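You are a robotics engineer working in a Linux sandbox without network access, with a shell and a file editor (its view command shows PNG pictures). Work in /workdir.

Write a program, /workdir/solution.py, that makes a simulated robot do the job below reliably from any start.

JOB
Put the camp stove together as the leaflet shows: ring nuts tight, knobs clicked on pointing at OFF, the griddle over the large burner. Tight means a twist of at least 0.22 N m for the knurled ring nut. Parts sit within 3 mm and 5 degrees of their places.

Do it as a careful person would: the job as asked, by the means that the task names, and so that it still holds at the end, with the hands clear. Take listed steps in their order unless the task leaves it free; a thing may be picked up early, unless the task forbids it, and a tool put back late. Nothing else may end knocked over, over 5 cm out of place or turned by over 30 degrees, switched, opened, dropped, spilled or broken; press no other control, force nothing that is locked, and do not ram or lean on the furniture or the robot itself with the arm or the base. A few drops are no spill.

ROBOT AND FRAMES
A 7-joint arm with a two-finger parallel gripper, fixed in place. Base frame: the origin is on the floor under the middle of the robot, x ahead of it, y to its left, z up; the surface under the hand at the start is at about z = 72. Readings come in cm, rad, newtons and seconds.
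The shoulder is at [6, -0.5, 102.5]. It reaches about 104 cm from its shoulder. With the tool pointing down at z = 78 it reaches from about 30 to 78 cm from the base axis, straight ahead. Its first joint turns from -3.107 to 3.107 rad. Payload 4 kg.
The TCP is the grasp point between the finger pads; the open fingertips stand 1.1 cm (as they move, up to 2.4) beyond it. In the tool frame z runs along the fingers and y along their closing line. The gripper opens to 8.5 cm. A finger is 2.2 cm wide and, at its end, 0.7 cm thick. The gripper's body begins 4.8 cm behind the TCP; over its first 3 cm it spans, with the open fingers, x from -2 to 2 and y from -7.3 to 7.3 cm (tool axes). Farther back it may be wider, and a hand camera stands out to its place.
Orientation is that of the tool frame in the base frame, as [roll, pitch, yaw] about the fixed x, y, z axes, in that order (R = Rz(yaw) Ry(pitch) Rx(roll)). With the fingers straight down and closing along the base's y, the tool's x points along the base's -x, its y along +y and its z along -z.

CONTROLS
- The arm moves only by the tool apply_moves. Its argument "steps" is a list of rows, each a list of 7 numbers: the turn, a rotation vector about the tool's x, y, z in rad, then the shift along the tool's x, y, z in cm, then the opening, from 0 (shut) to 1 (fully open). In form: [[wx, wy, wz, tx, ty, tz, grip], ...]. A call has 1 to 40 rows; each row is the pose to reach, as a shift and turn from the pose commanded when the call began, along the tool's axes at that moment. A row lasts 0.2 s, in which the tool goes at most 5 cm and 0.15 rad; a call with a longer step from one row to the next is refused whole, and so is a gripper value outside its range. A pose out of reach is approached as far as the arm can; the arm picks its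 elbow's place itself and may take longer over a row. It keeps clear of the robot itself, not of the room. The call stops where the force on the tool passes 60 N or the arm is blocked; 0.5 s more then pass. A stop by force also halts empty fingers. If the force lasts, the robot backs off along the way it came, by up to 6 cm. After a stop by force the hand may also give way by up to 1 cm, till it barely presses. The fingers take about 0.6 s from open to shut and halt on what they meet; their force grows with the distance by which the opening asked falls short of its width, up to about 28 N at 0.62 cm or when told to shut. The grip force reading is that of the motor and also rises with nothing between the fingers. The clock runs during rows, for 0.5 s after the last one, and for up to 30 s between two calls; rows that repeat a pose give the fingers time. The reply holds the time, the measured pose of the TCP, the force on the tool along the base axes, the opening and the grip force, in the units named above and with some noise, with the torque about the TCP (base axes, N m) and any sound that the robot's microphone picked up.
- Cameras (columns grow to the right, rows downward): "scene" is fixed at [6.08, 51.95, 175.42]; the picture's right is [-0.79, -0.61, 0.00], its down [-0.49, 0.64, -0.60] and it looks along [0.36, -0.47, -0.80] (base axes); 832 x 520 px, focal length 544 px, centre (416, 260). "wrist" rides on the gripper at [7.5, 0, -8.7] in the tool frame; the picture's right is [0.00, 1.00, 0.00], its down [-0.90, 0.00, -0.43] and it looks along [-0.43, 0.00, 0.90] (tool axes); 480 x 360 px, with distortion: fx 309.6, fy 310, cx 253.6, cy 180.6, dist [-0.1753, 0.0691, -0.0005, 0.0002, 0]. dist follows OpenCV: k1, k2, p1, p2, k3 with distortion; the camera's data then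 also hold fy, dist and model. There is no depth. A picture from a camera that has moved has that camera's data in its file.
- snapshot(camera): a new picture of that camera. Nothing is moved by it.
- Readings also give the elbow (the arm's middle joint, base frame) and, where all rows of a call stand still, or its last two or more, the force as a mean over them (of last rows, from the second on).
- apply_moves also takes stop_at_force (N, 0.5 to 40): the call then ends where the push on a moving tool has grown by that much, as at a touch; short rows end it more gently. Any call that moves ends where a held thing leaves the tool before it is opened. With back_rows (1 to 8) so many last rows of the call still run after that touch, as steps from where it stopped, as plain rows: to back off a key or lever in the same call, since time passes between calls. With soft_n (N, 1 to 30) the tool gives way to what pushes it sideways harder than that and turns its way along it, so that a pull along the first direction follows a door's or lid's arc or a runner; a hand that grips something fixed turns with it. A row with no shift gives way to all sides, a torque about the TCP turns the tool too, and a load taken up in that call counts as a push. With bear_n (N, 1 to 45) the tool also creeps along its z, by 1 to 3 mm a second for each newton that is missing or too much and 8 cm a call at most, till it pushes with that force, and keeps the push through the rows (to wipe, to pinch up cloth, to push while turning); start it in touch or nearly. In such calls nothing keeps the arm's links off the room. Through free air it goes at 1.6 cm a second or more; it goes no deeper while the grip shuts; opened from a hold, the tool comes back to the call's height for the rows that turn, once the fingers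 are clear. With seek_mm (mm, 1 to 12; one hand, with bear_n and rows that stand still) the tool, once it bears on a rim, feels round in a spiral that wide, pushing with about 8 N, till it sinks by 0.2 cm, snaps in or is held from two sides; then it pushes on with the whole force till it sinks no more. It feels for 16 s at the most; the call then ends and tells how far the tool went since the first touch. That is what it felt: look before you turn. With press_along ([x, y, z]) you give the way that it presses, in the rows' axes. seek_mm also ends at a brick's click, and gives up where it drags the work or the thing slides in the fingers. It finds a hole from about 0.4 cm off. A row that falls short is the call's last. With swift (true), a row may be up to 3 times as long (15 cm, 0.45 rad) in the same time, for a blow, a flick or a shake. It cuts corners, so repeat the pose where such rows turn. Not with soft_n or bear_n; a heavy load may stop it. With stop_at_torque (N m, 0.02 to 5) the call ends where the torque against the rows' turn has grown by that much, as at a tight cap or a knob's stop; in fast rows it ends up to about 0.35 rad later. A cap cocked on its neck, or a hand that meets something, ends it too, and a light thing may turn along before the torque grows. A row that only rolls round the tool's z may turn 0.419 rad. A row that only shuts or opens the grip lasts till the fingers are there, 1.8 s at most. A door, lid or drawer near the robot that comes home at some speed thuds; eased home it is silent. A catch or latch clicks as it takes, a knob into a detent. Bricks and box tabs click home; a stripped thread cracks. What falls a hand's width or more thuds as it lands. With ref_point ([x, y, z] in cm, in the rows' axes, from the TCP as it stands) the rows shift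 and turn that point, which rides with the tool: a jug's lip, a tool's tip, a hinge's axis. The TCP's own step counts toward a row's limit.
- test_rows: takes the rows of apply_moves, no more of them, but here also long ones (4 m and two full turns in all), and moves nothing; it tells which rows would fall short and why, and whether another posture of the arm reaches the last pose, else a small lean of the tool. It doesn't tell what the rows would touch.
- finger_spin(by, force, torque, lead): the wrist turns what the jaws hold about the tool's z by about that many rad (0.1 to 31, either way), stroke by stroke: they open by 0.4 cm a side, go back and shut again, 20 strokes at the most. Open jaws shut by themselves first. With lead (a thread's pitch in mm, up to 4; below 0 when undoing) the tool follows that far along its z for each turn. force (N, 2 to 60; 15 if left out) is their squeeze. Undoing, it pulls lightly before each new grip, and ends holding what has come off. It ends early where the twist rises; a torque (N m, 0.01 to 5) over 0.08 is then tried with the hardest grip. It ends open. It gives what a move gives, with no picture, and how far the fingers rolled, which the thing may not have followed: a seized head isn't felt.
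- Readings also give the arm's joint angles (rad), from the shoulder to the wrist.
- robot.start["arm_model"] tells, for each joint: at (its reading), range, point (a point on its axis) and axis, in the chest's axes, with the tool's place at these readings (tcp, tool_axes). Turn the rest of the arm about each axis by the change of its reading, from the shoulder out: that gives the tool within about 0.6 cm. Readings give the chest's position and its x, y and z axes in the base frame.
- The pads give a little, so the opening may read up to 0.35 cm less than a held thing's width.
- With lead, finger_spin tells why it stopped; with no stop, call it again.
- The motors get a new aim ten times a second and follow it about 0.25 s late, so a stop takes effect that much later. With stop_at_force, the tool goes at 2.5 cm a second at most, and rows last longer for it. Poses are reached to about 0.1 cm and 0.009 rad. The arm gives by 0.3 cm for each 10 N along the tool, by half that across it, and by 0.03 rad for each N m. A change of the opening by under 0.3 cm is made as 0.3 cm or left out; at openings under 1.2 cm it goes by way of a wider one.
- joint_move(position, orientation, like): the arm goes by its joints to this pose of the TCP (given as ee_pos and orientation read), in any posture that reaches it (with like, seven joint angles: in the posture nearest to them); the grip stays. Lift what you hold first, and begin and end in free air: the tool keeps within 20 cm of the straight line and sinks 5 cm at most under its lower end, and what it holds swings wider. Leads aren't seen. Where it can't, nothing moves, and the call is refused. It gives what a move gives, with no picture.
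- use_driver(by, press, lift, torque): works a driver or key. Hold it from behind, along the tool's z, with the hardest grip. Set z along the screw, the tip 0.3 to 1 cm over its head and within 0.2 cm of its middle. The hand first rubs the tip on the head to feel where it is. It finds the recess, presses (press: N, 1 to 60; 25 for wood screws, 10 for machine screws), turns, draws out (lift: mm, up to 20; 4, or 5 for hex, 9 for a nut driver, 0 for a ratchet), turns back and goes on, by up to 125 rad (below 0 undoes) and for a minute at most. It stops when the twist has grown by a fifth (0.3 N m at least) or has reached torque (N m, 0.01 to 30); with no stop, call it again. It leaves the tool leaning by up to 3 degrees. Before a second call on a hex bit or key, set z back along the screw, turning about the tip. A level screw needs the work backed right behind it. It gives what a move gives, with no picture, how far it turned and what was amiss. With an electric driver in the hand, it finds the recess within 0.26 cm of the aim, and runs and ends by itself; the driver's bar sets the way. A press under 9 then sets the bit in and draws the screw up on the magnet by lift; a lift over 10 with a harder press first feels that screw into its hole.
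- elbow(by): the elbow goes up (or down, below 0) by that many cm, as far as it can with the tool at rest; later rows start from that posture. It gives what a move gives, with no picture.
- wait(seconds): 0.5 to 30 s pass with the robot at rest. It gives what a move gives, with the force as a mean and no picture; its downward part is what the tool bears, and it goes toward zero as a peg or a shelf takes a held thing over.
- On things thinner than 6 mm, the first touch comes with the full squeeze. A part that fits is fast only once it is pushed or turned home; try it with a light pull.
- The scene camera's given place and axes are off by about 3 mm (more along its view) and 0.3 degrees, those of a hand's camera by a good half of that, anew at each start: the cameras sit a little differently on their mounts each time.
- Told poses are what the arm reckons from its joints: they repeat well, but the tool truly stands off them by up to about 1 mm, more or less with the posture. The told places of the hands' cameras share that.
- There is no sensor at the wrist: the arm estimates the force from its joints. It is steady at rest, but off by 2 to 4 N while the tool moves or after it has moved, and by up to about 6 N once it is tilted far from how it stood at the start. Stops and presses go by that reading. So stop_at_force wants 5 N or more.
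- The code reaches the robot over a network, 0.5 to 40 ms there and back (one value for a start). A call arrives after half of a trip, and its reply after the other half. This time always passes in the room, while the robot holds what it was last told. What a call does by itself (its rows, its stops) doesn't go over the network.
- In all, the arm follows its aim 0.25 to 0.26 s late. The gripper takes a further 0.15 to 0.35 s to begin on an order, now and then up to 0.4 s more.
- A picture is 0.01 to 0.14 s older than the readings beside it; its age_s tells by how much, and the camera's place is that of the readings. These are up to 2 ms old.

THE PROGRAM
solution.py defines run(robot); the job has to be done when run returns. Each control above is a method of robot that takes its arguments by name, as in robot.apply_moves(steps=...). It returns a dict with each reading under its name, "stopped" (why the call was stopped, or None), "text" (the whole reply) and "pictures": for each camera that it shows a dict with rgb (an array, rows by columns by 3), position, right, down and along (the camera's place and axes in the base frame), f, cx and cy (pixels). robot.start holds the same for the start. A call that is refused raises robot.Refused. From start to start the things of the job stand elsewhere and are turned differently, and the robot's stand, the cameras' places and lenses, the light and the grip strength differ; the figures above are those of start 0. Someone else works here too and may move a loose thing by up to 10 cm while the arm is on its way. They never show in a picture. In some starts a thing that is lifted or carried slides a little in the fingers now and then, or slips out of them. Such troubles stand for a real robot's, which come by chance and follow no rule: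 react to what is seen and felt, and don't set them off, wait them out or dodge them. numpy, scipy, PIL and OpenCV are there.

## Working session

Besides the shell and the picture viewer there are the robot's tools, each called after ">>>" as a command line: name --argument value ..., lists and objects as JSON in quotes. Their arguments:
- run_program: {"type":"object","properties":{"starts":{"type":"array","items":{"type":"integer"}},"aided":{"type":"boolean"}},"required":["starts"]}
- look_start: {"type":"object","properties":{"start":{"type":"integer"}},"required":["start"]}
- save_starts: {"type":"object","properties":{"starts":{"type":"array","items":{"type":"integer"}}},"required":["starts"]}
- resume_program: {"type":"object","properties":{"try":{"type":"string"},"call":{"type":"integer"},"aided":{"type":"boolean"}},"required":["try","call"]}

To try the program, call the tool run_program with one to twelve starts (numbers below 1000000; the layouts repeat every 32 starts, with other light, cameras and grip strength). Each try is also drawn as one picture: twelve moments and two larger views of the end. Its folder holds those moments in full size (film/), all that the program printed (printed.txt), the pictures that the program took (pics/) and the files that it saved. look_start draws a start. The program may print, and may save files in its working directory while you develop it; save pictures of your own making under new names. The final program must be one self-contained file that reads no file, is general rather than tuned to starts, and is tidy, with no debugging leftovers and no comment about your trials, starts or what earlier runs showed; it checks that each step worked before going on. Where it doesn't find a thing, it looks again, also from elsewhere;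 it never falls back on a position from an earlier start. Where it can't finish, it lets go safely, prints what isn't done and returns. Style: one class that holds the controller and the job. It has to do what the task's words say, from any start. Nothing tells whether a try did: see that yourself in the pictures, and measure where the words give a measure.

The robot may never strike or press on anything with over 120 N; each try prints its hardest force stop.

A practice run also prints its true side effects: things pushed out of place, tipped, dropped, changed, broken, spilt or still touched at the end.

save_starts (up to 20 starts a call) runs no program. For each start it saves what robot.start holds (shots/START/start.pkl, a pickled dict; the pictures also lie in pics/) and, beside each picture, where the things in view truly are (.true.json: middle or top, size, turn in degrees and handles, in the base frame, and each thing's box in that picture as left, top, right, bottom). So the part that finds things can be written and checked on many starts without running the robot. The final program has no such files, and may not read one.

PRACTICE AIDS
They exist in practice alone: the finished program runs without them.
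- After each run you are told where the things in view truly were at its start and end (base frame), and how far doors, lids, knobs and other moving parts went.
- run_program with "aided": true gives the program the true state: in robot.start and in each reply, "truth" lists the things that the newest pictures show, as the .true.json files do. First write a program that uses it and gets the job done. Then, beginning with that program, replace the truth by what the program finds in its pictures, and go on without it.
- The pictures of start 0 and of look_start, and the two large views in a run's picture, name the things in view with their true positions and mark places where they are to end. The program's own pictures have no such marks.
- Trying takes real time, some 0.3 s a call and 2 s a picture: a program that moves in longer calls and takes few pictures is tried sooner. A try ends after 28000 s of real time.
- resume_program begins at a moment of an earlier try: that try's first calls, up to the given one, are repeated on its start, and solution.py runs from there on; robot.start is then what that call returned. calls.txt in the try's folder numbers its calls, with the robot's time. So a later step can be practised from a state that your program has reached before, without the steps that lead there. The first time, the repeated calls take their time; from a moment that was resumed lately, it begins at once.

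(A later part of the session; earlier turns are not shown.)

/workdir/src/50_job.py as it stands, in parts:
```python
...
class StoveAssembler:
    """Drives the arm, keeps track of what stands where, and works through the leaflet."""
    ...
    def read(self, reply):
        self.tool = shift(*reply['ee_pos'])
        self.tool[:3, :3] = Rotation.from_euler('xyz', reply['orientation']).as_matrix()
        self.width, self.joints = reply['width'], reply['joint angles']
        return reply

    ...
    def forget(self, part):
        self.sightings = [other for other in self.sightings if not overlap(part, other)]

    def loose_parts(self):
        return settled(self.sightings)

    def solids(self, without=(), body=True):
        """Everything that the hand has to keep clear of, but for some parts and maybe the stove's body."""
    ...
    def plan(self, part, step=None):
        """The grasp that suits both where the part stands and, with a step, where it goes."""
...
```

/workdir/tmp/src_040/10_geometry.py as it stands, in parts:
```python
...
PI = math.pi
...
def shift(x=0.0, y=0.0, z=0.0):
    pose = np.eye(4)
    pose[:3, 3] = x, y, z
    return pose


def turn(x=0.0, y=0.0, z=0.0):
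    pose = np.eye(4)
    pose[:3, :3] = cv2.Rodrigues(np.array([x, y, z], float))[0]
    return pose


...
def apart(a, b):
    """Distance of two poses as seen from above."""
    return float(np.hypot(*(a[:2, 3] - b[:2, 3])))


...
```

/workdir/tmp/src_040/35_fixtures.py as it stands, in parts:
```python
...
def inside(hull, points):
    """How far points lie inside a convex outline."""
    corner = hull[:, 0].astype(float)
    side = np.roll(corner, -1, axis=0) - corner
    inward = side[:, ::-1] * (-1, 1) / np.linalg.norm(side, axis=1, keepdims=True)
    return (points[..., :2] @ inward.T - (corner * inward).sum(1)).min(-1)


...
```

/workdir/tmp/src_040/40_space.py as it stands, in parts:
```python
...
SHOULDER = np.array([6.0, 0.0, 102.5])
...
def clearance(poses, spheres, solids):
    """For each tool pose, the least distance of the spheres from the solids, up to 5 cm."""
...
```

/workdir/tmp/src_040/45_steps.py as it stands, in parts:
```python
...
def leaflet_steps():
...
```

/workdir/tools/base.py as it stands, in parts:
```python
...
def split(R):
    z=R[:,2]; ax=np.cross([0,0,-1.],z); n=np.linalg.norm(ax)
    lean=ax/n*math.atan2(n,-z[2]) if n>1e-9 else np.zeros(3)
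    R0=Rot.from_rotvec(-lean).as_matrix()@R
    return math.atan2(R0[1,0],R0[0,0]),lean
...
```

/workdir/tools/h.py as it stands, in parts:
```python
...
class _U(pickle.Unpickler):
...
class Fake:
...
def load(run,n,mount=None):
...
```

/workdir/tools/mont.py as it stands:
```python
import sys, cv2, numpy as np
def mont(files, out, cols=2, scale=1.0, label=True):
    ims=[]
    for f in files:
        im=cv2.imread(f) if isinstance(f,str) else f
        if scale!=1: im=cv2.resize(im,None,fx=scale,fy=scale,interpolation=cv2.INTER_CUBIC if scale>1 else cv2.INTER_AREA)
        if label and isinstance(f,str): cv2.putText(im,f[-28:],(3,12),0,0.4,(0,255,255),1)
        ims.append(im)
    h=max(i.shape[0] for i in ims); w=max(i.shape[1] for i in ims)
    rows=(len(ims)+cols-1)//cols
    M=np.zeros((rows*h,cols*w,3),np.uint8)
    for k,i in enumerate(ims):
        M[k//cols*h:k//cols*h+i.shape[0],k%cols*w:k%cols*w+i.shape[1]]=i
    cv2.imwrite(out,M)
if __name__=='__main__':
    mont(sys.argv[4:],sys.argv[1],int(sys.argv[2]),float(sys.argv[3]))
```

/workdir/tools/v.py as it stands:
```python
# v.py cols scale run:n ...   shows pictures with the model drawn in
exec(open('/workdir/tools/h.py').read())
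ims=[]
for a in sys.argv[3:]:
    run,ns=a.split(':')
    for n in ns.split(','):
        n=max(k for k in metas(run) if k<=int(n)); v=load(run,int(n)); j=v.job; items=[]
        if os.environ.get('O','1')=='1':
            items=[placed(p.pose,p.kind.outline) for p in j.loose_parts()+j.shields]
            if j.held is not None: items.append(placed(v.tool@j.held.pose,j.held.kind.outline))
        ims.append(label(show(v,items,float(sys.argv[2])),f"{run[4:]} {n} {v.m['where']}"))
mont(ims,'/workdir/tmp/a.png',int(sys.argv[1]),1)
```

```bash
cd /workdir && cat tools/t9.py; echo ------; cat tools/t10.py; for f in tools/t2[0-9].py tools/t3[0-4].py; do echo "== $f"; head -c 420 $f | tail -n +2; echo; done
```

```text
# offline: survey data of run 009 -> sightings and plans for all steps
exec(open('tools/h.py').read())
cal=pickle.load(open('tmp/cal.pkl','rb'))
class Fake:
    start=dict(ee_pos=[43,0,110],orientation=[PI,0,0],width=8.5,**{'joint angles':[0]*7})
for s in map(int,sys.argv[1:]):
    run=f'runs/009_start{s}'; t0=time.time()
    M,stove=cal[s]
    vs=[loadv(run,n,M) for n in range(1,8)]
    j=StoveAssembler(Fake()); j.stove=stove; j.table,_=find_table(make_mosaic(vs),stove)
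    Fake.snapshot=lambda self,camera: {'pictures':{'scene':rec(run,8)['pic']}}
    j.find_furniture(vs)
    for v in vs: j.note_parts(v)
    L=j.loose_parts(); T=truth(s)
    out=[]
    for p in L:
        t=min(T,key=lambda t:np.hypot(*(t['centre'][:2]-p.pose[:2,3])))
        d=np.hypot(*(t['centre'][:2]-p.pose[:2,3]))
        if p.kind not in (KNOB,NUT) and (d>.6 or p.kind.name not in t['name']): out.append((p.kind.name,p.pose[:2,3],round(p.weight,2),t['name'],round(d,1)))
    print(s,len(L),'odd',out,'t',round(time.time()-t0))
    for st in leaflet_steps():
        c=[p for p in j.loose_parts()+j.shields if p.kind is st.kind]
        if not c: print('   missing',st.kind.name); continue
        p=c[0]; t0=time.time()
        try:
            g=j.plan(p,st); P=p.pose@g.pose; v=to_polar(P)
            poses,costs=j.placings(st,j.stove@st.seat,g.held,g.opening)
            c0=pose_costs(P[None],g.opening,j.solids([p]))[0]
            if c0>1 or costs.min()>1 or g.cost>.8 or time.time()-t0>1.5: print('  ',st.kind.name,'r%.0f roll %.1f'%(v[0],v[3]),np.degrees(v[4:]).round(),'cost %.1f %.1f'%(c0,costs.min()),'t %.1f'%(time.time()-t0))
        except RuntimeError as e: print('   FAIL',e,p.pose[:2,3])
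        j.forget(p); j.shields=[q for q in j.shields if q is not p]
        j.fitted.append(SimpleNamespace(kind=st.kind,pose=j.stove@st.seat@turn(z=st.yaws[0])))
------
# offline feasibility over all layouts, from the true places
exec(open('tools/h.py').read())
def world(s):
    T=truth(s); j=StoveAssembler(Fake()); b=T[0]
    j.stove=standing(*b['centre'][:2],77,math.radians(b['yaw']))@shift(y=-.6)
    j.leaflet=shift(300,300,72)
    for t in T[1:]:
        k=[k for k in KINDS.values() if k.name in t['name']][0]
        yaw=math.radians(t['yaw']+{SUPPORT.name:45,GRIDDLE.name:90,KNOB.name:90}.get(k.name,0))
        p=SimpleNamespace(kind=k,pose=standing(*t['centre'][:2],73 if k.family=='shield' else 72,yaw),weight=1.)
        (j.shields if k.family=='shield' else j.sightings).append(p)
        if k is LONG_SHIELD: L=p.pose
    S=[p for p in j.shields if p.kind is SHORT_SHIELD][0]
    if (inverse(L)@S.pose)[1,3]>0: L=L@turn(z=PI)
    j.rack=L@shift(0,-2.1,-1)
    return j
if __name__=='__main__':
  for s in (map(int,sys.argv[1:]) if sys.argv[1:] else range(32)):
    j=world(s)
    for st in leaflet_steps():
        c=[p for p in j.loose_parts()+j.shields if p.kind is st.kind]
        if c:
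            p=c[0]
            try:
                g=j.plan(p,st); P=p.pose@g.pose; v=to_polar(P)
                poses,costs=j.placings(st,j.stove@st.seat,g.held,g.opening)
                c0=pose_costs(P[None],g.opening,j.solids([p]),72)[0]
                if c0>.9 or costs.min()>.9 or g.cost>1.3: print(s,st.kind.name,'r%.0f roll %.1f'%(v[0],v[3]),np.degrees(v[4:]).round(),'cost grasp %.1f pick %.1f place %.1f'%(g.cost,c0,costs.min()))
            except RuntimeError as e: print(s,'FAIL',e,p.pose[:2,3], (inverse(j.rack)@p.pose)[:2,3])
            j.forget(p) if p.kind.family!='shield' else None; j.shields=[q for q in j.shields if q is not p]
        j.fitted.append(SimpleNamespace(kind=st.kind,pose=j.stove@st.seat@turn(z=st.yaws[0])))
== tools/t20.py
def true_rack(s):
    T=truth(s); sh=[np.array(t['centre']) for t in T if t['name']=='short wind shield']; lo=[np.array(t['centre']) for t in T if t['name']=='long wind shield']
    if len(sh)<2 or not lo: return None
    m=(sh[0]+sh[1])/2; d=sh[1]-sh[0]; yaw=math.atan2(d[1],d[0]); p=standing(*((m+lo[0])/2)[:2],72,yaw)
    return p if carry(inverse(p),lo[0])[1]>0 else p@turn(z
== tools/t21.py
_fit=fit; FS=[]
def fit(*a,**k):
    f=_fit(*a,**k); FS.append(f); return f
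for run,s,ns in surveys():
    M=metas(run); V=[load(run,n) for n in ns]
    old=load(run,min(n for n in M if M[n]['state'] and n>45)).job
    j=StoveAssembler(Fake()); j.find_stove(V[:8]); e=inverse(old.stove)@j.stove
    j.table,j.table_colour=find_table(make_mosaic(V),j.stove); FS.cl
== tools/t22.py
ims=[]
_lock=lock_on
def lock_on(views,outline,guesses,*a):
    global LAST; f=_lock(views,outline,guesses,*a); LAST=views,guesses[0],f; return f
for run,s,ns in surveys():
    if sys.argv[1:] and run not in sys.argv[1:]: continue
    M=metas(run); V=[load(run,n) for n in ns]
    old=load(run,min(n for n in M if M[n]['state'] and n>45)).job
    j=StoveAssembler
== tools/t23.py
def ends(length):
    h=length/2; out=[]
    for s in (-1,1):
        out+=[line((s*h,0,3),(s*h,0,8.8),spacing=.4),line((s*h,0,8.8),(s*(h-.35),0,9.65),spacing=.3),line((s*(h-.35),0,9.65),(s*(h-1.2),0,10),spacing=.3)]
    return np.vstack(out)
E=[ends(11),ends(11),ends(25)]
ENDS=np.vstack([placed(slot,e) for (k,slot),e in zip(RACK_SLOTS,E)])
INNER=ENDS[np.abs(EN
== tools/t24.py
FULL=np.vstack([placed(slot,k.outline) for k,slot in RACK_SLOTS])
res=[]; ims=[]
for run,s,ns in surveys():
    M=metas(run); n2=[n for n in M if 'measure_shield' in M[n]['where']][:2]
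    if not n2 or run=='026_start1': continue
    views=[load(run,n) for n in n2]; R=views[0].job.rack; row=[]
    for o in (INNER,MID,np.vstack([INNER,MID]),np.vstack([ENDS,
== tools/t25.py
for run in sys.argv[1:]:
    C=pickle.load(open(f'/workdir/runs/{run}/meta.pkl','rb'))['calls']
    R={int(l[1:5]):l.split('spin ')[1].split()[0] for l in open(f'/workdir/runs/{run}/log.txt') if '] spin ' in l}
    def roll(c):
        p=shift(*c[3]); p[:3,:3]=Rotation.from_euler('xyz',c[4]).as_matrix(); return float(roll_of(p))
    print(run,' | '.join(f'{roll(C[i-1]):.2f}(q{
== tools/t26.py
seen=set()
for d in sorted(glob.glob('/workdir/runs/0[12]*')):
    run=d.split('/')[-1]; s=run.split('start')[1]
    try:
        m=pickle.load(open(d+'/meta.pkl','rb')); st=_U(_io.BytesIO(m['step0'][1])).load()
    except Exception as e: continue
    if s in seen or st.get('table_colour') is None: continue
    seen.add(s); c=st['table_colour']; print(run,c.round(),'r/b %.2f g
== tools/t27.py
A=[]
for d in sorted(glob.glob('/workdir/runs/02*')):
    run=d.split('/')[-1]
    try: C=pickle.load(open(d+'/meta.pkl','rb'))['calls']
    except Exception: continue
    for i,c in enumerate(C):
        p=shift(*c[3]); p[:3,:3]=Rotation.from_euler('xyz',c[4]).as_matrix(); v=to_polar(p)
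        A.append((*v,*c[5],'look_at' in c[2]))
        if c[1] in('elbow','joint_move') an
== tools/t28.py
R=[]
for d in sorted(glob.glob('/workdir/shots/*'),key=lambda d:int(d.split('/')[-1])):
    s=pickle.load(open(d+'/start.pkl','rb')); pic=s['pictures']['wrist']; v=make_view(pic,np.eye(4))
    tool=shift(*s['ee_pos']); tool[:3,:3]=Rotation.from_euler('xyz',s['orientation']).as_matrix()
    for h in finger_hulls(8.5): blank_out(v,carry(tool,h))
    T=json.load(open(d+'/pics/000
== tools/t29.py
exec(open('/workdir/tools/h.py').read())
def survey_of(run,gain=None):
    M=metas(run); ns=[n for n in M if M[n]['where']=='survey/sweep']
    st=_U(_io.BytesIO(pickle.load(open(f'/workdir/runs/{run}/meta.pkl','rb'))['step0'][1])).load()
    j=StoveAssembler(Fake()); vars(j).update(st); j.sightings=[]; j.hints=[]
    V=[load(run,n,j.mount) for n in ns]
    return
== tools/t30.py
C=collections.defaultdict(list); N=0; per=[]
for d in sorted(glob.glob('/workdir/runs/0*')):
    run=d.split('/')[-1]
    if run[:3] not in ('018','020','023','028','029','033','019','022','016','017')+tuple('0%d'%k for k in range(34,99)): continue
    try: L=open(d+'/log.txt').read().split('\n')
    except Exception: continue
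    if not any('STEP 0' in l for l in L): continue
    N+=1; n=0
== tools/t31.py
for d in sorted(glob.glob('/workdir/runs/033*')+glob.glob('/workdir/runs/029*')):
    run=os.path.basename(d); M=pickle.load(open(d+'/meta.pkl','rb')); out=[]
    if 'step12' not in M: continue
    a,b=M['step12'][0],M.get('step14',(9999,))[0]
    for n,m in metas(run).items():
        if a<n<b and m['where']=='pick':
            v=load(run,n)
            if v.job.held is not 
== tools/t32.py
run=sys.argv[1]; kind=KINDS[sys.argv[2]]
for n,m in metas(run).items():
    v=load(run,n); j=v.job; j.hints=[]; up=j.note_parts(v)
    print(n,m['where'],[(p.upright,round(p.match,2),p.pose[:2,3]) for p in up+j.hints if p.kind is kind], project(v,np.array([55.4,-6.5,73.4])))

== tools/t33.py
N=0
for f in sorted(glob.glob('/workdir/runs/0[2-3]*/log.txt')):
    H=[]
    for l in open(f):
        m=re.match(r'\[ *(\d+) .*stray hunt (.*) m([\d.]+) t(\d+) \[(.*?)\] *(TRUE d\[(.*?)\] tilt (\d+))?',l)
        if m: H.append((int(m[1]),m[2],float(m[3]),int(m[4]),np.array(m[5].split(),float),m[7] and np.linalg.norm(np.array(m[7].split(),float)),m[8]))
    i=0
    while i<len(H)-1:
     
== tools/t34.py
ims=[]
for run,ns,place in (('036_start3',(340,342,344,346),(55.2,-48,74)),('036_start3',(508,510,512,514),(77.3,-6.4,74))):
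    ks=[max(k for k in metas(run) if k<=n) for n in ns]
    V=[load(run,n) for n in ks]; j=V[-1].job; kind=CUPS[1]; U=[j.unhidden(v) for v in V]
    f=hunt(U,kind,np.array(place),j.table_colour,j.loose_parts())
    g=fit_tumbled(U,kind,f.pose)
    masks=
```

```bash
cd /workdir && cat > tools/t41.py <<'EOF'
# Monte Carlo: can a part that was moved still be taken?
exec(open('/workdir/tools/h.py').read())
rng=np.random.default_rng(int(sys.argv[2])); steps=leaflet_steps(); N=F=0; seen=set(); fails=[]
for d in sorted(sum((glob.glob(f'/workdir/runs/{p}*') for p in sys.argv[1].split(',')),[])):
    s=int(d.split('start')[1])%32
    if s in seen or s%2!=int(sys.argv[2])%2: continue
    m=pickle.load(open(d+'/meta.pkl','rb'))
    if 'step14' not in m: continue
    seen.add(s)
    for n in range(15):
        j=StoveAssembler(Fake()); vars(j).update(_U(_io.BytesIO(m[f'step{n}'][1])).load()); j.failed=[]; st=steps[n]
        c=[p for p in j.loose_parts() if p.kind is st.kind]
        if not c: continue
        p=c[0]; j.forget(p); solids=j.solids(); p0=p.pose; r0=apart(p0,shift(*SHOULDER)); k=0
        for _ in range(200):
            a=rng.uniform(0,2*PI); pose=shift(*rng.uniform(5,10)*np.array([math.cos(a),math.sin(a)]))@p0@turn(z=rng.uniform(-.5,.5))
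            r=apart(pose,shift(*SHOULDER)); gap=clearance(pose,np.array([[0,0,1,p.kind.radius]]),solids)
            if inside(j.table,pose[:3,3])<p.kind.radius+1 or gap<1.5 or r>max(r0+1,80) or r<min(r0,27): continue
            k+=1; N+=1
            if r>72 or r<33 or gap<4.5:
                p.pose=pose
                try: j.plan(p,st)
                except RuntimeError: F+=1; fails.append((d,n,pose)); print(d[-12:],n,p.kind.name,'r%.0f->%.0f gap %.1f'%(r0,r,gap),flush=True)
            if k==6: break
print(N,F,len(seen)); pickle.dump(fails,open(f'/workdir/tmp/fails{sys.argv[2]}.pkl','wb'))
EOF
(python3 tools/t41.py 042,037,033,029,028,023,020 0 > tmp/mc0.txt &  python3 tools/t41.py 042,037,033,029,028,023,020 1 > tmp/mc1.txt; wait); cat tmp/mc0.txt tmp/mc1.txt
```

```text
33_start2020 5 small burner cup r75->80 gap 1.5
1349 1 15
020_start115 1 drip bowl r83->80 gap 1.9
1422 1 16
```

```bash
cd /workdir && grep -H "SLIP\|has slipped out" runs/0*/log.txt | grep -v "^runs/03[4-6]" | sed 's#runs/##; s#/log.txt:# #' | cut -c1-150
```

```text
011_start25 [ 106  358.6] SLIP ring nut tool [41.96, 25.9, 82.94] since grip 4.4 moved [ 0.37 11.18  8.29]
018_start32 [ 309  815.2] MISHAP in put_on/lower/check_hold : the pan support has slipped out | []
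018_start36 [ 477 1116.6] SLIP griddle tool [35.96, 58.87, 87.3] since grip 4.5 moved [ 4.53 -4.9  11.68]
018_start40 [ 589 1310.1] MISHAP in put_on/lower/check_hold : the pan support has slipped out | []
018_start51 [ 364  906.1] SLIP pan support tool [55.76, -11.95, 81.26] since grip 21.4 moved [ 11.49 -59.25   3.64]
018_start57 [ 323  897.6] SLIP pan support tool [30.78, 42.28, 90.57] since grip 7.0 moved [-13.16  21.26  12.94]
018_start57 [ 376  989.5] SLIP pan support tool [34.82, 35.92, 90.55] since grip 6.1 moved [-4.99 18.16 12.92]
018_start57 [ 832 1746.1] SLIP knob tool [43.16, 27.59, 88.48] since grip 22.9 moved [ 41.88 -33.34  13.45]
020_start115 [  51   96.3] SLIP drip bowl tool [71.13, -22.58, 86.98] since grip 3.9 moved [-0.08  0.   12.23]
020_start115 [  69  125.3] SLIP drip bowl tool [72.69, -19.44, 76.84] since grip 1.6 moved [ 0.02 -0.01  2.04]
022_start129 [ 228  730.3] SLIP small burner top tool [61.54, 23.63, 76.89] since grip 1.6 moved [0.01 0.01 2.06]
022_start130 [ 314  867.9] SLIP griddle tool [17.73, 45.02, 87.43] since grip 4.5 moved [ 7.84 -4.01 11.81]
022_start131 [  53  117.5] SLIP drip bowl tool [58.85, -38.27, 86.77] since grip 4.1 moved [-0.02 -0.02 11.98]
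022_start131 [  72  161.9] SLIP drip bowl tool [56.09, -17.31, 87.38] since grip 4.7 moved [-0.6   4.36 12.62]
022_start131 [ 291  862.1] SLIP pan support tool [52.07, 47.81, 81.88] since grip 1.2 moved [ 0.05 -0.09  1.09]
022_start131 [ 386 1019.3] SLIP griddle tool [39.8, 26.18, 86.29] since grip 4.1 moved [ 0.44 -1.99 10.7 ]
022_start131 [ 405 1050.0] SLIP griddle tool [33.86, 28.04, 82.04] since grip 3.3 moved [-0.03  0.03  6.34]
023_start144 [ 195  664.5] SLIP small flame ring tool [52.51, 24.52, 82.82] since grip 4.5 moved [-14.97  14.43   7.88]
023_start144 [ 349  903.5] SLIP griddle tool [15.17, 44.12, 78.71] since grip 1.7 moved [-0.05  0.01  3.01]
023_start145 [ 285  811.4] SLIP knob tool [49.6, 26.34, 89.09] since grip 6.4 moved [-11.72  12.54  14.  ]
023_start145 [ 304  852.7] SLIP knob tool [17.84, 48.5, 88.1] since grip 7.8 moved [ 23.5  -22.62  13.02]
024_start12 [ 297  616.8] SLIP drip bowl tool [68.29, -10.52, 87.08] since grip 3.9 moved [ 0.   -0.08 12.25]
024_start15 [ 183  419.3] SLIP small burner top tool [61.19, 46.39, 85.11] since grip 14.5 moved [ 6.05 72.68 10.75]
024_start15 [ 226  502.9] SLIP knob tool [53.66, 34.03, 88.61] since grip 6.5 moved [  9.66 -12.65  14.02]
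024_start15 [ 262  569.2] SLIP drip bowl tool [68.59, -10.23, 76.8] since grip 1.7 moved [0.02 0.03 2.03]
025_start12 [ 349 1060.0] SLIP large flame ring tool [56.63, -24.16, 79.04] since grip 3.4 moved [3.58 9.45 4.33]
025_start12 [ 394 1151.4] SLIP small flame ring tool [57.7, -14.29, 78.86] since grip 3.0 moved [-0.26  0.91  3.79]
025_start12 [ 469 1328.8] SLIP large burner top tool [61.06, -11.37, 77.98] since grip 6.9 moved [ 0.02 -0.01  3.99]
025_start12 [ 813 2065.9] SLIP griddle tool [40.13, 46.27, 81.8] since grip 3.6 moved [ 0.05 -0.02  6.14]
025_start13 [ 373 1074.7] SLIP small flame ring tool [49.46, -35.12, 76.88] since grip 1.9 moved [0.04 0.   2.01]
025_start13 [ 520 1385.3] SLIP pan support tool [51.97, -15.27, 92.34] since grip 8.1 moved [12.3  34.48 12.06]
025_start15 [ 173  520.3] SLIP ring nut tool [46.5, -12.48, 81.95] since grip 3.4 moved [ 0.02 -0.04  7.27]
025_start15 [ 453 1236.8] SLIP pan support tool [38.08, 60.03, 81.01] since grip 8.8 moved [-3.66 17.36  0.42]
025_start15 [ 730 1759.4] SLIP long wind shield tool [67.8, 12.54, 86.79] since grip 2.1 moved [ 0.09 -0.01  3.18]
026_start11 [  50  103.9] SLIP drip bowl tool [63.74, 25.4, 80.23] since grip 5.0 moved [-7.48  9.92  5.44]
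026_start14 [  53  115.1] SLIP drip bowl tool [57.77, -7.63, 78.5] since grip 3.0 moved [-0.15  0.54  3.68]
026_start14 [ 258  793.1] SLIP large burner top tool [63.28, 55.96, 80.57] since grip 3.2 moved [ 0.05 -0.01  6.18]
026_start16 [ 194  681.4] SLIP small flame ring tool [67.45, 10.42, 76.85] since grip 1.6 moved [-0.02  0.05  2.01]
026_start16 [ 278  832.4] SLIP pan support tool [14.99, 74.85, 91.0] since grip 4.2 moved [ 0.03  0.01 10.76]
026_start16 [ 305  891.1] SLIP pan support tool [14.31, 75.53, 91.41] since grip 4.1 moved [ 0.01 -0.07 11.04]
026_start6 [ 281  791.0] SLIP pan support tool [59.09, 29.46, 94.25] since grip 6.9 moved [  2.2  -17.57  13.98]
026_start7 [ 267  776.9] SLIP pan support tool [26.0, 53.04, 94.58] since grip 9.2 moved [ 33.52 -25.09  14.09]
027_start17 [ 158  697.5] SLIP ring nut tool [37.51, 34.35, 82.45] since grip 1.4 moved [0.16 0.08 2.7 ]
027_start17 [ 183  756.6] SLIP ring nut tool [37.55, 34.3, 82.42] since grip 1.3 moved [0.19 0.04 2.77]
027_start17 [ 208  814.1] SLIP ring nut tool [37.62, 34.01, 82.57] since grip 1.4 moved [ 0.2  -0.04  2.92]
027_start17 [ 233  870.7] SLIP ring nut tool [37.66, 33.99, 82.49] since grip 1.3 moved [0.22 0.11 2.83]
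027_start17 [ 258  927.9] SLIP ring nut tool [37.68, 33.88, 82.65] since grip 1.4 moved [0.17 0.1  2.99]
027_start17 [ 283  984.6] SLIP ring nut tool [37.76, 33.84, 82.35] since grip 1.3 moved [0.17 0.07 2.43]
027_start17 [ 308 1039.6] SLIP ring nut tool [37.8, 33.87, 82.51] since grip 1.4 moved [0.18 0.09 2.82]
027_start18 [  71  135.3] MISHAP in put_on/lower/check_hold : the drip bowl has slipped out | []
028_start18 [ 284  835.0] SLIP pan support tool [22.79, 79.2, 89.26] since grip 3.7 moved [0.03 0.03 8.83]
028_start18 [ 386 1002.3] SLIP griddle tool [17.45, 51.07, 84.38] since grip 3.9 moved [0.08 0.04 8.68]
028_start20 [ 543 1317.9] SLIP None tool [28.48, -2.07, 94.97] since grip 3.6 moved [-1.33  0.83  2.49]
029_start147 [ 316  888.3] SLIP pan support tool [82.15, 37.04, 82.56] since grip 1.6 moved [0.01 0.11 2.11]
029_start148 [  56  116.5] MISHAP in put_on/lower/check_hold : the drip bowl has slipped out | []
029_start148 [ 293  866.7] SLIP small burner top tool [39.01, -41.51, 78.86] since grip 3.9 moved [5.25 7.85 4.05]
029_start149 [ 162  644.8] SLIP small burner cup tool [53.68, -7.38, 86.72] since grip 6.0 moved [ 1.4  33.98 10.97]
029_start153 [ 190  699.8] SLIP small burner cup tool [48.6, 9.21, 77.67] since grip 1.9 moved [-0.02  0.03  1.9 ]
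029_start153 [ 191  700.4] SLIP None tool [48.59, 9.2, 78.12] since grip 2.5 moved [-0.03  0.02  2.35]
029_start155 [ 235  727.7] SLIP large burner top tool [45.84, 12.91, 85.56] since grip 7.7 moved [ 17.32 -14.12  10.96]
029_start155 [ 280  816.0] SLIP pan support tool [52.46, 14.19, 93.15] since grip 6.7 moved [-18.32   8.42  12.86]
029_start155 [ 307  879.2] SLIP pan support tool [48.67, 10.07, 93.46] since grip 6.7 moved [-16.58 -13.98  13.05]
033_start156 [  92  192.7] SLIP ring nut tool [23.89, -37.44, 82.34] since grip 3.3 moved [0.03 0.03 7.73]
033_start156 [ 122  261.0] SLIP ring nut tool [24.69, -37.78, 76.64] since grip 1.7 moved [-0.05 -0.05  1.97]
033_start156 [ 298  874.5] SLIP small burner top tool [15.84, -37.58, 83.68] since grip 4.2 moved [17.29  4.8   8.93]
033_start156 [ 408 1122.3] SLIP pan support tool [80.86, -14.91, 87.59] since grip 3.4 moved [ 0.02 -0.12  7.22]
033_start156 [ 491 1267.1] SLIP knob tool [63.56, 9.6, 89.13] since grip 4.6 moved [-0.68 -1.82 14.05]
033_start156 [ 557 1407.4] SLIP None tool [55.66, -6.9, 75.06] since grip 1.8 moved [-0.08  0.01  0.  ]
033_start2020 [  89  150.7] SLIP ring nut tool [49.74, 19.66, 76.6] since grip 1.6 moved [0.06 0.   1.94]
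033_start2041 [ 190  686.5] SLIP small flame ring tool [64.23, 20.67, 76.87] since grip 1.6 moved [0.05 0.   1.99]
037_start160 [ 234  713.3] SLIP small burner top tool [47.08, -26.35, 81.76] since grip 3.3 moved [3.61 8.37 6.83]
037_start162 [ 215  695.5] SLIP large burner top tool [11.49, 57.75, 81.52] since grip 3.8 moved [12.2  -5.68  6.96]
037_start163 [ 264  750.4] SLIP pan support tool [59.74, 17.47, 92.18] since grip 4.9 moved [-5.63 -5.45 11.87]
037_start164 [ 251  755.1] SLIP pan support tool [56.37, 62.09, 92.83] since grip 4.0 moved [-0.68 -1.02 12.39]
037_start165 [ 405  996.8] SLIP long wind shield tool [50.13, 53.68, 88.59] since grip 3.6 moved [-0.8  -0.04  4.99]
038_start167 [ 102  193.1] SLIP knob tool [21.7, 35.89, 83.38] since grip 25.2 moved [ 29.22 -25.23   8.38]
042_start170 [ 280  797.3] SLIP pan support tool [32.57, 61.46, 82.37] since grip 1.6 moved [0.08 0.08 2.04]
042_start171 [  54  106.6] SLIP drip bowl tool [60.6, 29.06, 80.99] since grip 4.9 moved [-10.81  13.07   6.19]
042_start171 [  91  202.6] MISHAP in put_on/check_hold : the drip bowl has slipped out | []
042_start171 [ 151  329.4] SLIP drip bowl tool [55.37, 29.22, 80.41] since grip 3.8 moved [-9.42  8.08  5.58]
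042_start176 [ 310  832.3] SLIP knob tool [13.3, 53.36, 79.57] since grip 3.2 moved [ 8.85 -2.35  4.57]
042_start177 [ 203  691.4] SLIP small flame ring tool [50.59, 24.78, 80.71] since grip 3.0 moved [-4.47  4.55  5.69]
042_start177 [ 294  846.9] SLIP pan support tool [31.35, 44.37, 87.44] since grip 12.7 moved [  4.94 -19.13   7.16]
042_start179 [ 255  775.0] SLIP small burner top tool [55.67, -14.78, 83.29] since grip 4.0 moved [ 5.91 11.21  8.46]
042_start179 [ 478 1210.8] SLIP short wind shield tool [74.48, -4.31, 86.23] since grip 1.7 moved [ 0.08 -0.02  2.66]
```

```bash
cd /workdir && grep -H "press 12.0" runs/0[234]*/log.txt | awk '{for(i=1;i<=NF;i++) if($i=="gap") g=$(i+1); n++; if (g>0.25||g<-0.25) print substr($0,6,110)} END{print n}' | awk -F: '{if($1!=p) print; p=$1}' | head -40; echo; grep -h "hold SLID" runs/0[234]*/log.txt | python3 -c "
import sys,re,numpy as np
A=[]
for l in sys.stdin:
    m=re.findall(r'\[([^\]]*)\]',l)
    if len(m)>=3:
        v=np.array(m[1].split(),float); A.append(np.linalg.norm(v))
A=np.array(A); print(len(A), np.histogram(A,[0,.1,.2,.3,.4,.5,.6,.8,1,1.5,3]))
"; sed -n 96,116p src/20_outlines.py
```

```text
022_start132/log.txt:[ 362  922.5]   press 12.0 gap 0.46 xy [-0.04  0.05] stopped [2.2, 0.4, 1.2]
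023_start144/log.txt:[ 448 1086.3]   press 12.0 gap 0.54 xy [-0.29  0.26] stopped [-0.7, 0.7, -0.7]
023_start146/log.txt:[ 354  936.6]   press 12.0 gap 0.49 xy [-0.06  0.  ] stopped [-0.5, -0.5, -0.4]
025_start13/log.txt:[ 841 2127.4]   press 12.0 gap 0.35 xy [0.03 0.04] stopped [0.9, 2.4, 2.2]
029_start148/log.txt:[ 495 1219.0]   press 12.0 gap 0.62 xy [0.03 0.31] stopped [-0.5, 0.7, 0.4]
033_start148/log.txt:[ 421 1026.7]   press 12.0 gap 0.91 xy [0.04 0.16] stopped [-0.6, 4.1, -0.4]
033_start2020/log.txt:[ 440 1075.0]   press 12.0 gap 1.20 xy [0.04 0.02] stopped [0.4, 0.5, -0.1]
037_start162/log.txt:[ 422 1053.3]   press 12.0 gap 0.28 xy [-0.09 -0.07] stopped [-1.2, 1.4, -0.4]
042_start169/log.txt:[ 418 1033.6]   press 12.0 gap 0.55 xy [ 0.44 -0.31] stopped [0.3, -1.3, 0.1]
042_start175/log.txt:[ 430 1090.8]   press 12.0 gap 0.65 xy [0.07 0.51] stopped [1.4, -1.3, -0.2]
042_start176/log.txt:[ 424 1055.2]   press 12.0 gap 1.43 xy [-0.03  0.02] stopped [-1.6, -1.3, 3.0]
042_start177/log.txt:[ 451 1132.3]   press 12.0 gap 0.62 xy [0.08 0.02] stopped [1.3, -0.8, 1.6]
042_start178/log.txt:[ 416 1008.0]   press 12.0 gap 0.56 xy [0.04 0.08] stopped [-1.9, -1.3, 0.0]
199

533 (array([ 19, 268, 125,  38,  28,  11,  24,  13,   5,   2]), array([0. , 0.1, 0.2, 0.3, 0.4, 0.5, 0.6, 0.8, 1. , 1.5, 3. ]))
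    return kind_of(f'{size} burner cup', 'silver', (0.0, 2.3),
                   [(0.96, 0), (1.42, 0), (r, 1.6), (r, 2.5), (r - 0.25, 2.5)],
                   [(r, 2.5), (r - 0.25, 2.5), (r - 0.43, 1.7, FAR)])


def ring_kind(size, r):
    return kind_of(f'{size} flame ring', 'brass', (r - 0.7, 1.3),
                   [(r - 0.85, 0), (r - 0.55, 0), (r, 0.58), (r, 1.5), (r - 0.66, 1.5)],
                   [(r, 1.5), (r - 0.66, 1.5), (r, 0.6, NEAR)])


def top_kind(size, r):
    return kind_of(f'{size} burner top', 'dark', (0.0, 0.9),
                   [(0, 0), (r - 1.07, 0), (r, 0.55), (r, 1.17), (0, 1.3)], [(r, 1.17, FAR), (r, 0.5, NEAR)])


def shield_kind(size, length):
    return SimpleNamespace(name=f'{size} wind shield', family='shield', radius=length / 2, height=10.0,
                           symmetry=2, outline=shield_outline(length))
```

```bash
cd /workdir && O=0 python3 tools/v.py 2 2 042_start176:384,410,478,500
```

```text
(no output)
```

View /workdir/tmp/a.png

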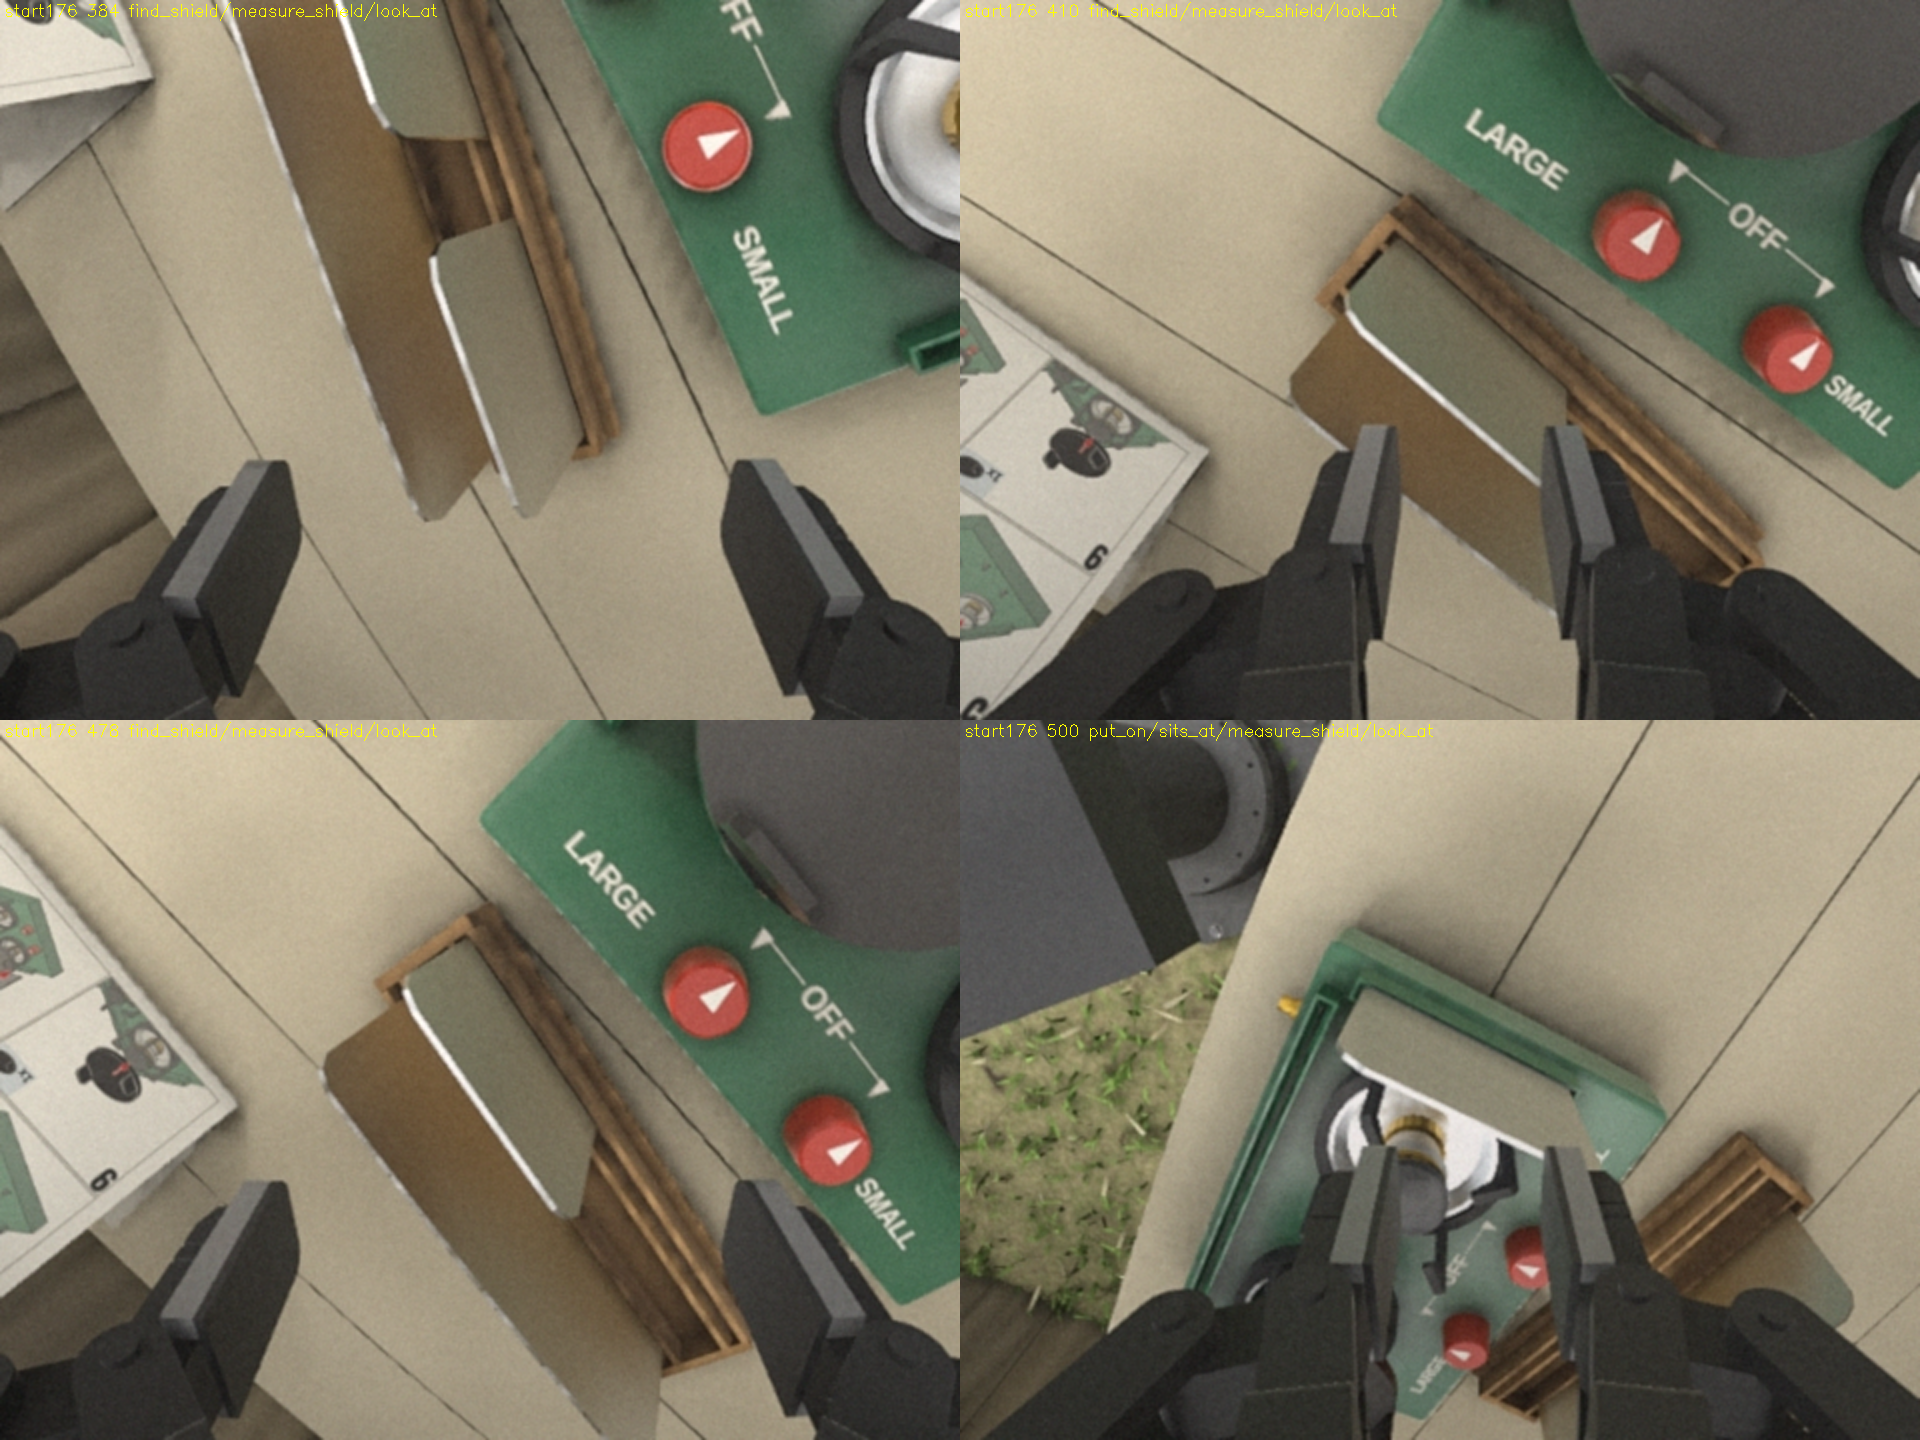

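```bash
cd /workdir && cat tools/x_sup.py | head -40; cat > tools/t42.py <<'EOF'
import glob,re,numpy as np,collections
K=collections.defaultdict(list)
for f in sorted(glob.glob('/workdir/runs/0*/log.txt')):
    run=f.split('/')[-2]
    if run[:3] not in ('020','022','023','028','029','033','037','042','043','044'): continue
    out=[]
    for l in open(f):
        if 'STEP' in l: k=l.split()[-1]
        if 'hold SLID' in l:
            m=re.findall(r'\[([^\]]*)\]',l); v=np.array(m[1].split(),float); r=np.array(m[2].split(),float)
            if np.linalg.norm(v)>.25: out.append(f'{k}{v[2]:+.1f}/{np.hypot(*v[:2]):.1f}'); K[k].append(round(v[2],1))
        if 'SLIP' in l or 'has slipped' in l: out.append(k.upper())
        m=re.search(r'press 12.0 gap (\S+)',l)
        if m and float(m[1])>.25 and not (out and out[-1].startswith('shield')): out.append('shield-'+m[1])
    print(run,*out)
for k,v in K.items(): print(k,sorted(map(float,v)))
EOF
python3 tools/t42.py
```

```text
def _fp2(self, step):
    part = self.find(SUPPORT)
    def tips(x, z, pitch, yaw0=0.0, w=0.45, op=2.4):
        return [grasp_of(carry(turn(z=yaw), np.array([x, 0, z])), 0.0, w, op, yaw + yaw0, math.radians(pitch)) for yaw in ALL_YAWS[::6]]
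    def two(z, pitch=0):
        return [grasp_of(carry(turn(z=yaw + PI / 4), np.array([-3.5, 0, z])), 0.0, 7.6, 8.5, yaw + PI / 4, math.radians(pitch)) for yaw in ALL_YAWS[::6]]
    V = dict(A=tips(-4.35, 4.8, 0), B=tips(-4.2, 5.5, 0), C=tips(-4.15, 6.0, 0), D=tips(-4.3, 5.4, 20), E=tips(-4.3, 5.4, 40), E2=tips(-4.1, 5.0, 40),
             F=tips(4.5, 5.5, 45), G=two(3.5), G2=two(5.0), H=tips(-4.12, 5.8, 0, PI / 2, 2.0, 3.0))
    global grasps_for
    for name, G in V.items():
        grasps_for = lambda part: G
        try:
            self.failed = []
            self.pick(part); goal = part.pose @ self.held.grasp.pose
            self.move(lifted(self.aim, [6.0])[0], 2.0); out = []
            for _ in range(3):
                self.look()
                t = min((t for t in _G.truth if 'support' in t['name']), key=lambda t: np.hypot(*(np.array(t['centre'][:2]) - part.pose[:2, 3])))
                out.append(t['tilt']); self.read(self.robot.wait(seconds=6))
            print(name, out, self.width, _pol(goal))
            self.press_down(goal, 6.0, 0.1); self.let_go(); self.move(backed(self.aim, [6.0])[0])
            part.pose = shift(*t['centre'][:2], 72) @ turn(z=yaw_of(part.pose)); v = self.look_at(part.pose[:3, 3], 30, 0, 0)
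            part = min((p for p in self.note_parts(v) if p.kind is SUPPORT), key=lambda p: apart(p.pose, part.pose)); self.forget(part)
        except RuntimeError as e:
            print(name, e); self.recover()
StoveAssembler.fit_part = _fp2
020_start100
020_start104
020_start115 BOWL BOWL support-0.7/1.0 support-0.7/0.8 support-0.2/0.4
020_start123 bowl-0.8/0.2 bowl+0.3/0.2 bowl-0.3/0.2 top-0.3/0.1 support-0.7/1.3 support-0.8/1.3 support-0.9/1.5
022_start129 TOP top-0.2/0.0
022_start130 GRIDDLE
022_start131 BOWL BOWL bowl-0.4/0.2 ring-0.3/0.0 SUPPORT GRIDDLE GRIDDLE
022_start132 bowl-0.5/0.1 top-0.1/0.2 knob-0.2/0.2 shield-0.46
022_start133
022_start134 bowl-0.4/0.1 griddle-0.7/0.2
022_start135 bowl-0.5/0.4
022_start136 griddle-1.0/0.7
023_start137 top-0.1/0.2
023_start138 bowl-0.8/0.2 cup-0.8/0.2 top-0.1/0.2
023_start139 bowl-0.3/0.1 bowl-0.3/0.0 top-0.3/0.3
023_start140 bowl-0.4/0.0 bowl-0.2/0.1
023_start141
023_start142 bowl-0.8/0.4 bowl+0.2/0.3 top-0.1/0.2
023_start143 bowl-0.5/0.1 support-0.1/0.2
023_start144 bowl-0.6/0.1 bowl-0.3/0.1 RING ring-0.2/0.3 top-0.2/0.2 GRIDDLE shield-0.54
023_start145 bowl-0.3/0.1 KNOB KNOB
023_start146 bowl-0.2/0.0 top-0.2/0.3 support-0.9/0.3 shield-0.49
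028_start1 bowl-0.2/0.0
028_start17 bowl-0.5/0.2 bowl-0.7/0.1 griddle-0.3/0.1
028_start18 bowl-0.6/0.2 SUPPORT GRIDDLE griddle+0.2/0.1
028_start20 bowl-0.8/0.2 bowl-0.4/0.1 top-0.2/0.3 top-0.2/0.3 SHIELD
029_start147 bowl-0.1/0.4 top-0.4/0.1 SUPPORT support-0.9/0.3 support+0.6/0.3 knob-0.2/0.3
029_start148 bowl-0.8/0.3 BOWL bowl-0.2/0.1 bowl-0.6/0.1 TOP shield-0.62
029_start149 bowl-0.3/0.0 CUP knob-0.0/0.3
029_start150 bowl-0.3/0.4 ring-0.1/0.3 ring-0.2/0.3 griddle+0.6/0.1
029_start151 top-0.3/0.2
029_start152 top-0.2/0.3
029_start153 bowl-0.4/0.1 CUP CUP support-0.1/0.2
029_start154
029_start155 bowl-0.7/0.1 bowl+0.3/0.2 bowl-0.2/0.1 TOP SUPPORT SUPPORT
029_start156
033_start148 bowl-0.5/0.1 support-0.6/0.2 shield-0.91
033_start156 bowl-0.2/0.0 NUT NUT TOP SUPPORT KNOB KNOB
033_start2004 bowl-0.5/0.1 cup+0.3/0.2 cup-0.4/0.2 top-0.4/0.4 support+0.2/0.3
033_start2020 bowl-0.6/0.2 bowl-0.3/0.1 NUT shield-1.20
033_start2035 nut-0.2/0.2 griddle+0.3/0.1
033_start2041 RING griddle+0.7/0.1
033_start2047 bowl-0.8/0.2 bowl+0.3/0.3
037_start157 ring-0.1/0.2
037_start158 top-0.2/0.2
037_start159 top-0.3/0.4
037_start160 bowl-0.6/0.2 cup+0.4/0.2 TOP
037_start161 bowl-0.3/0.0 cup+0.3/0.1 top-0.3/0.3
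037_start162 bowl-0.2/0.1 ring-0.5/0.1 TOP shield-0.28
037_start163 bowl-0.2/0.1 SUPPORT
037_start164 ring-0.4/0.0 SUPPORT
037_start165 top-0.3/0.3 top+0.2/0.2 top-0.2/0.2 SHIELD
037_start166
037_start167 bowl-0.4/0.1 bowl-0.5/0.0
037_start168 bowl-0.2/0.1 support-0.2/0.3
042_start169 bowl-0.4/0.1 shield-0.55
042_start170 bowl-0.8/0.2 bowl-0.6/0.2 SUPPORT
042_start171 BOWL BOWL BOWL cup-0.8/0.5 cup+0.8/0.7
042_start172 bowl-0.2/0.2
042_start173 top-0.2/0.2
042_start174 bowl-0.3/0.1
042_start175 bowl-0.4/0.1 bowl-0.2/0.1 top-0.2/0.4 shield-0.65
042_start176 bowl-0.2/0.0 bowl-0.3/0.1 support-1.0/0.1 KNOB griddle-0.3/0.0 shield-1.43
042_start177 bowl-0.5/0.1 RING support-0.3/0.1 SUPPORT shield-0.62
042_start178 bowl-0.4/0.1 bowl-0.3/0.2 shield-0.56
042_start179 TOP SHIELD
042_start180 bowl-0.8/0.2 bowl+0.2/0.1 bowl-0.8/0.2
support [-1.0, -0.9, -0.9, -0.9, -0.8, -0.7, -0.7, -0.7, -0.6, -0.3, -0.2, -0.2, -0.1, -0.1, 0.2, 0.6]
bowl [-0.8, -0.8, -0.8, -0.8, -0.8, -0.8, -0.8, -0.8, -0.8, -0.7, -0.7, -0.6, -0.6, -0.6, -0.6, -0.6, -0.6, -0.5, -0.5, -0.5, -0.5, -0.5, -0.5, -0.5, -0.5, -0.4, -0.4, -0.4, -0.4, -0.4, -0.4, -0.4, -0.4, -0.4, -0.3, -0.3, -0.3, -0.3, -0.3, -0.3, -0.3, -0.3, -0.3, -0.3, -0.3, -0.3, -0.2, -0.2, -0.2, -0.2, -0.2, -0.2, -0.2, -0.2, -0.2, -0.2, -0.2, -0.2, -0.1, 0.2, 0.2, 0.3, 0.3, 0.3]
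top [-0.4, -0.4, -0.4, -0.3, -0.3, -0.3, -0.3, -0.3, -0.2, -0.2, -0.2, -0.2, -0.2, -0.2, -0.2, -0.2, -0.2, -0.2, -0.1, -0.1, -0.1, -0.1, 0.2]
ring [-0.5, -0.4, -0.3, -0.2, -0.2, -0.1, -0.1]
knob [-0.2, -0.2, -0.0]
griddle [-1.0, -0.7, -0.3, -0.3, 0.2, 0.3, 0.6, 0.7]
cup [-0.8, -0.8, -0.4, 0.3, 0.3, 0.4, 0.8]
nut [-0.2]
```

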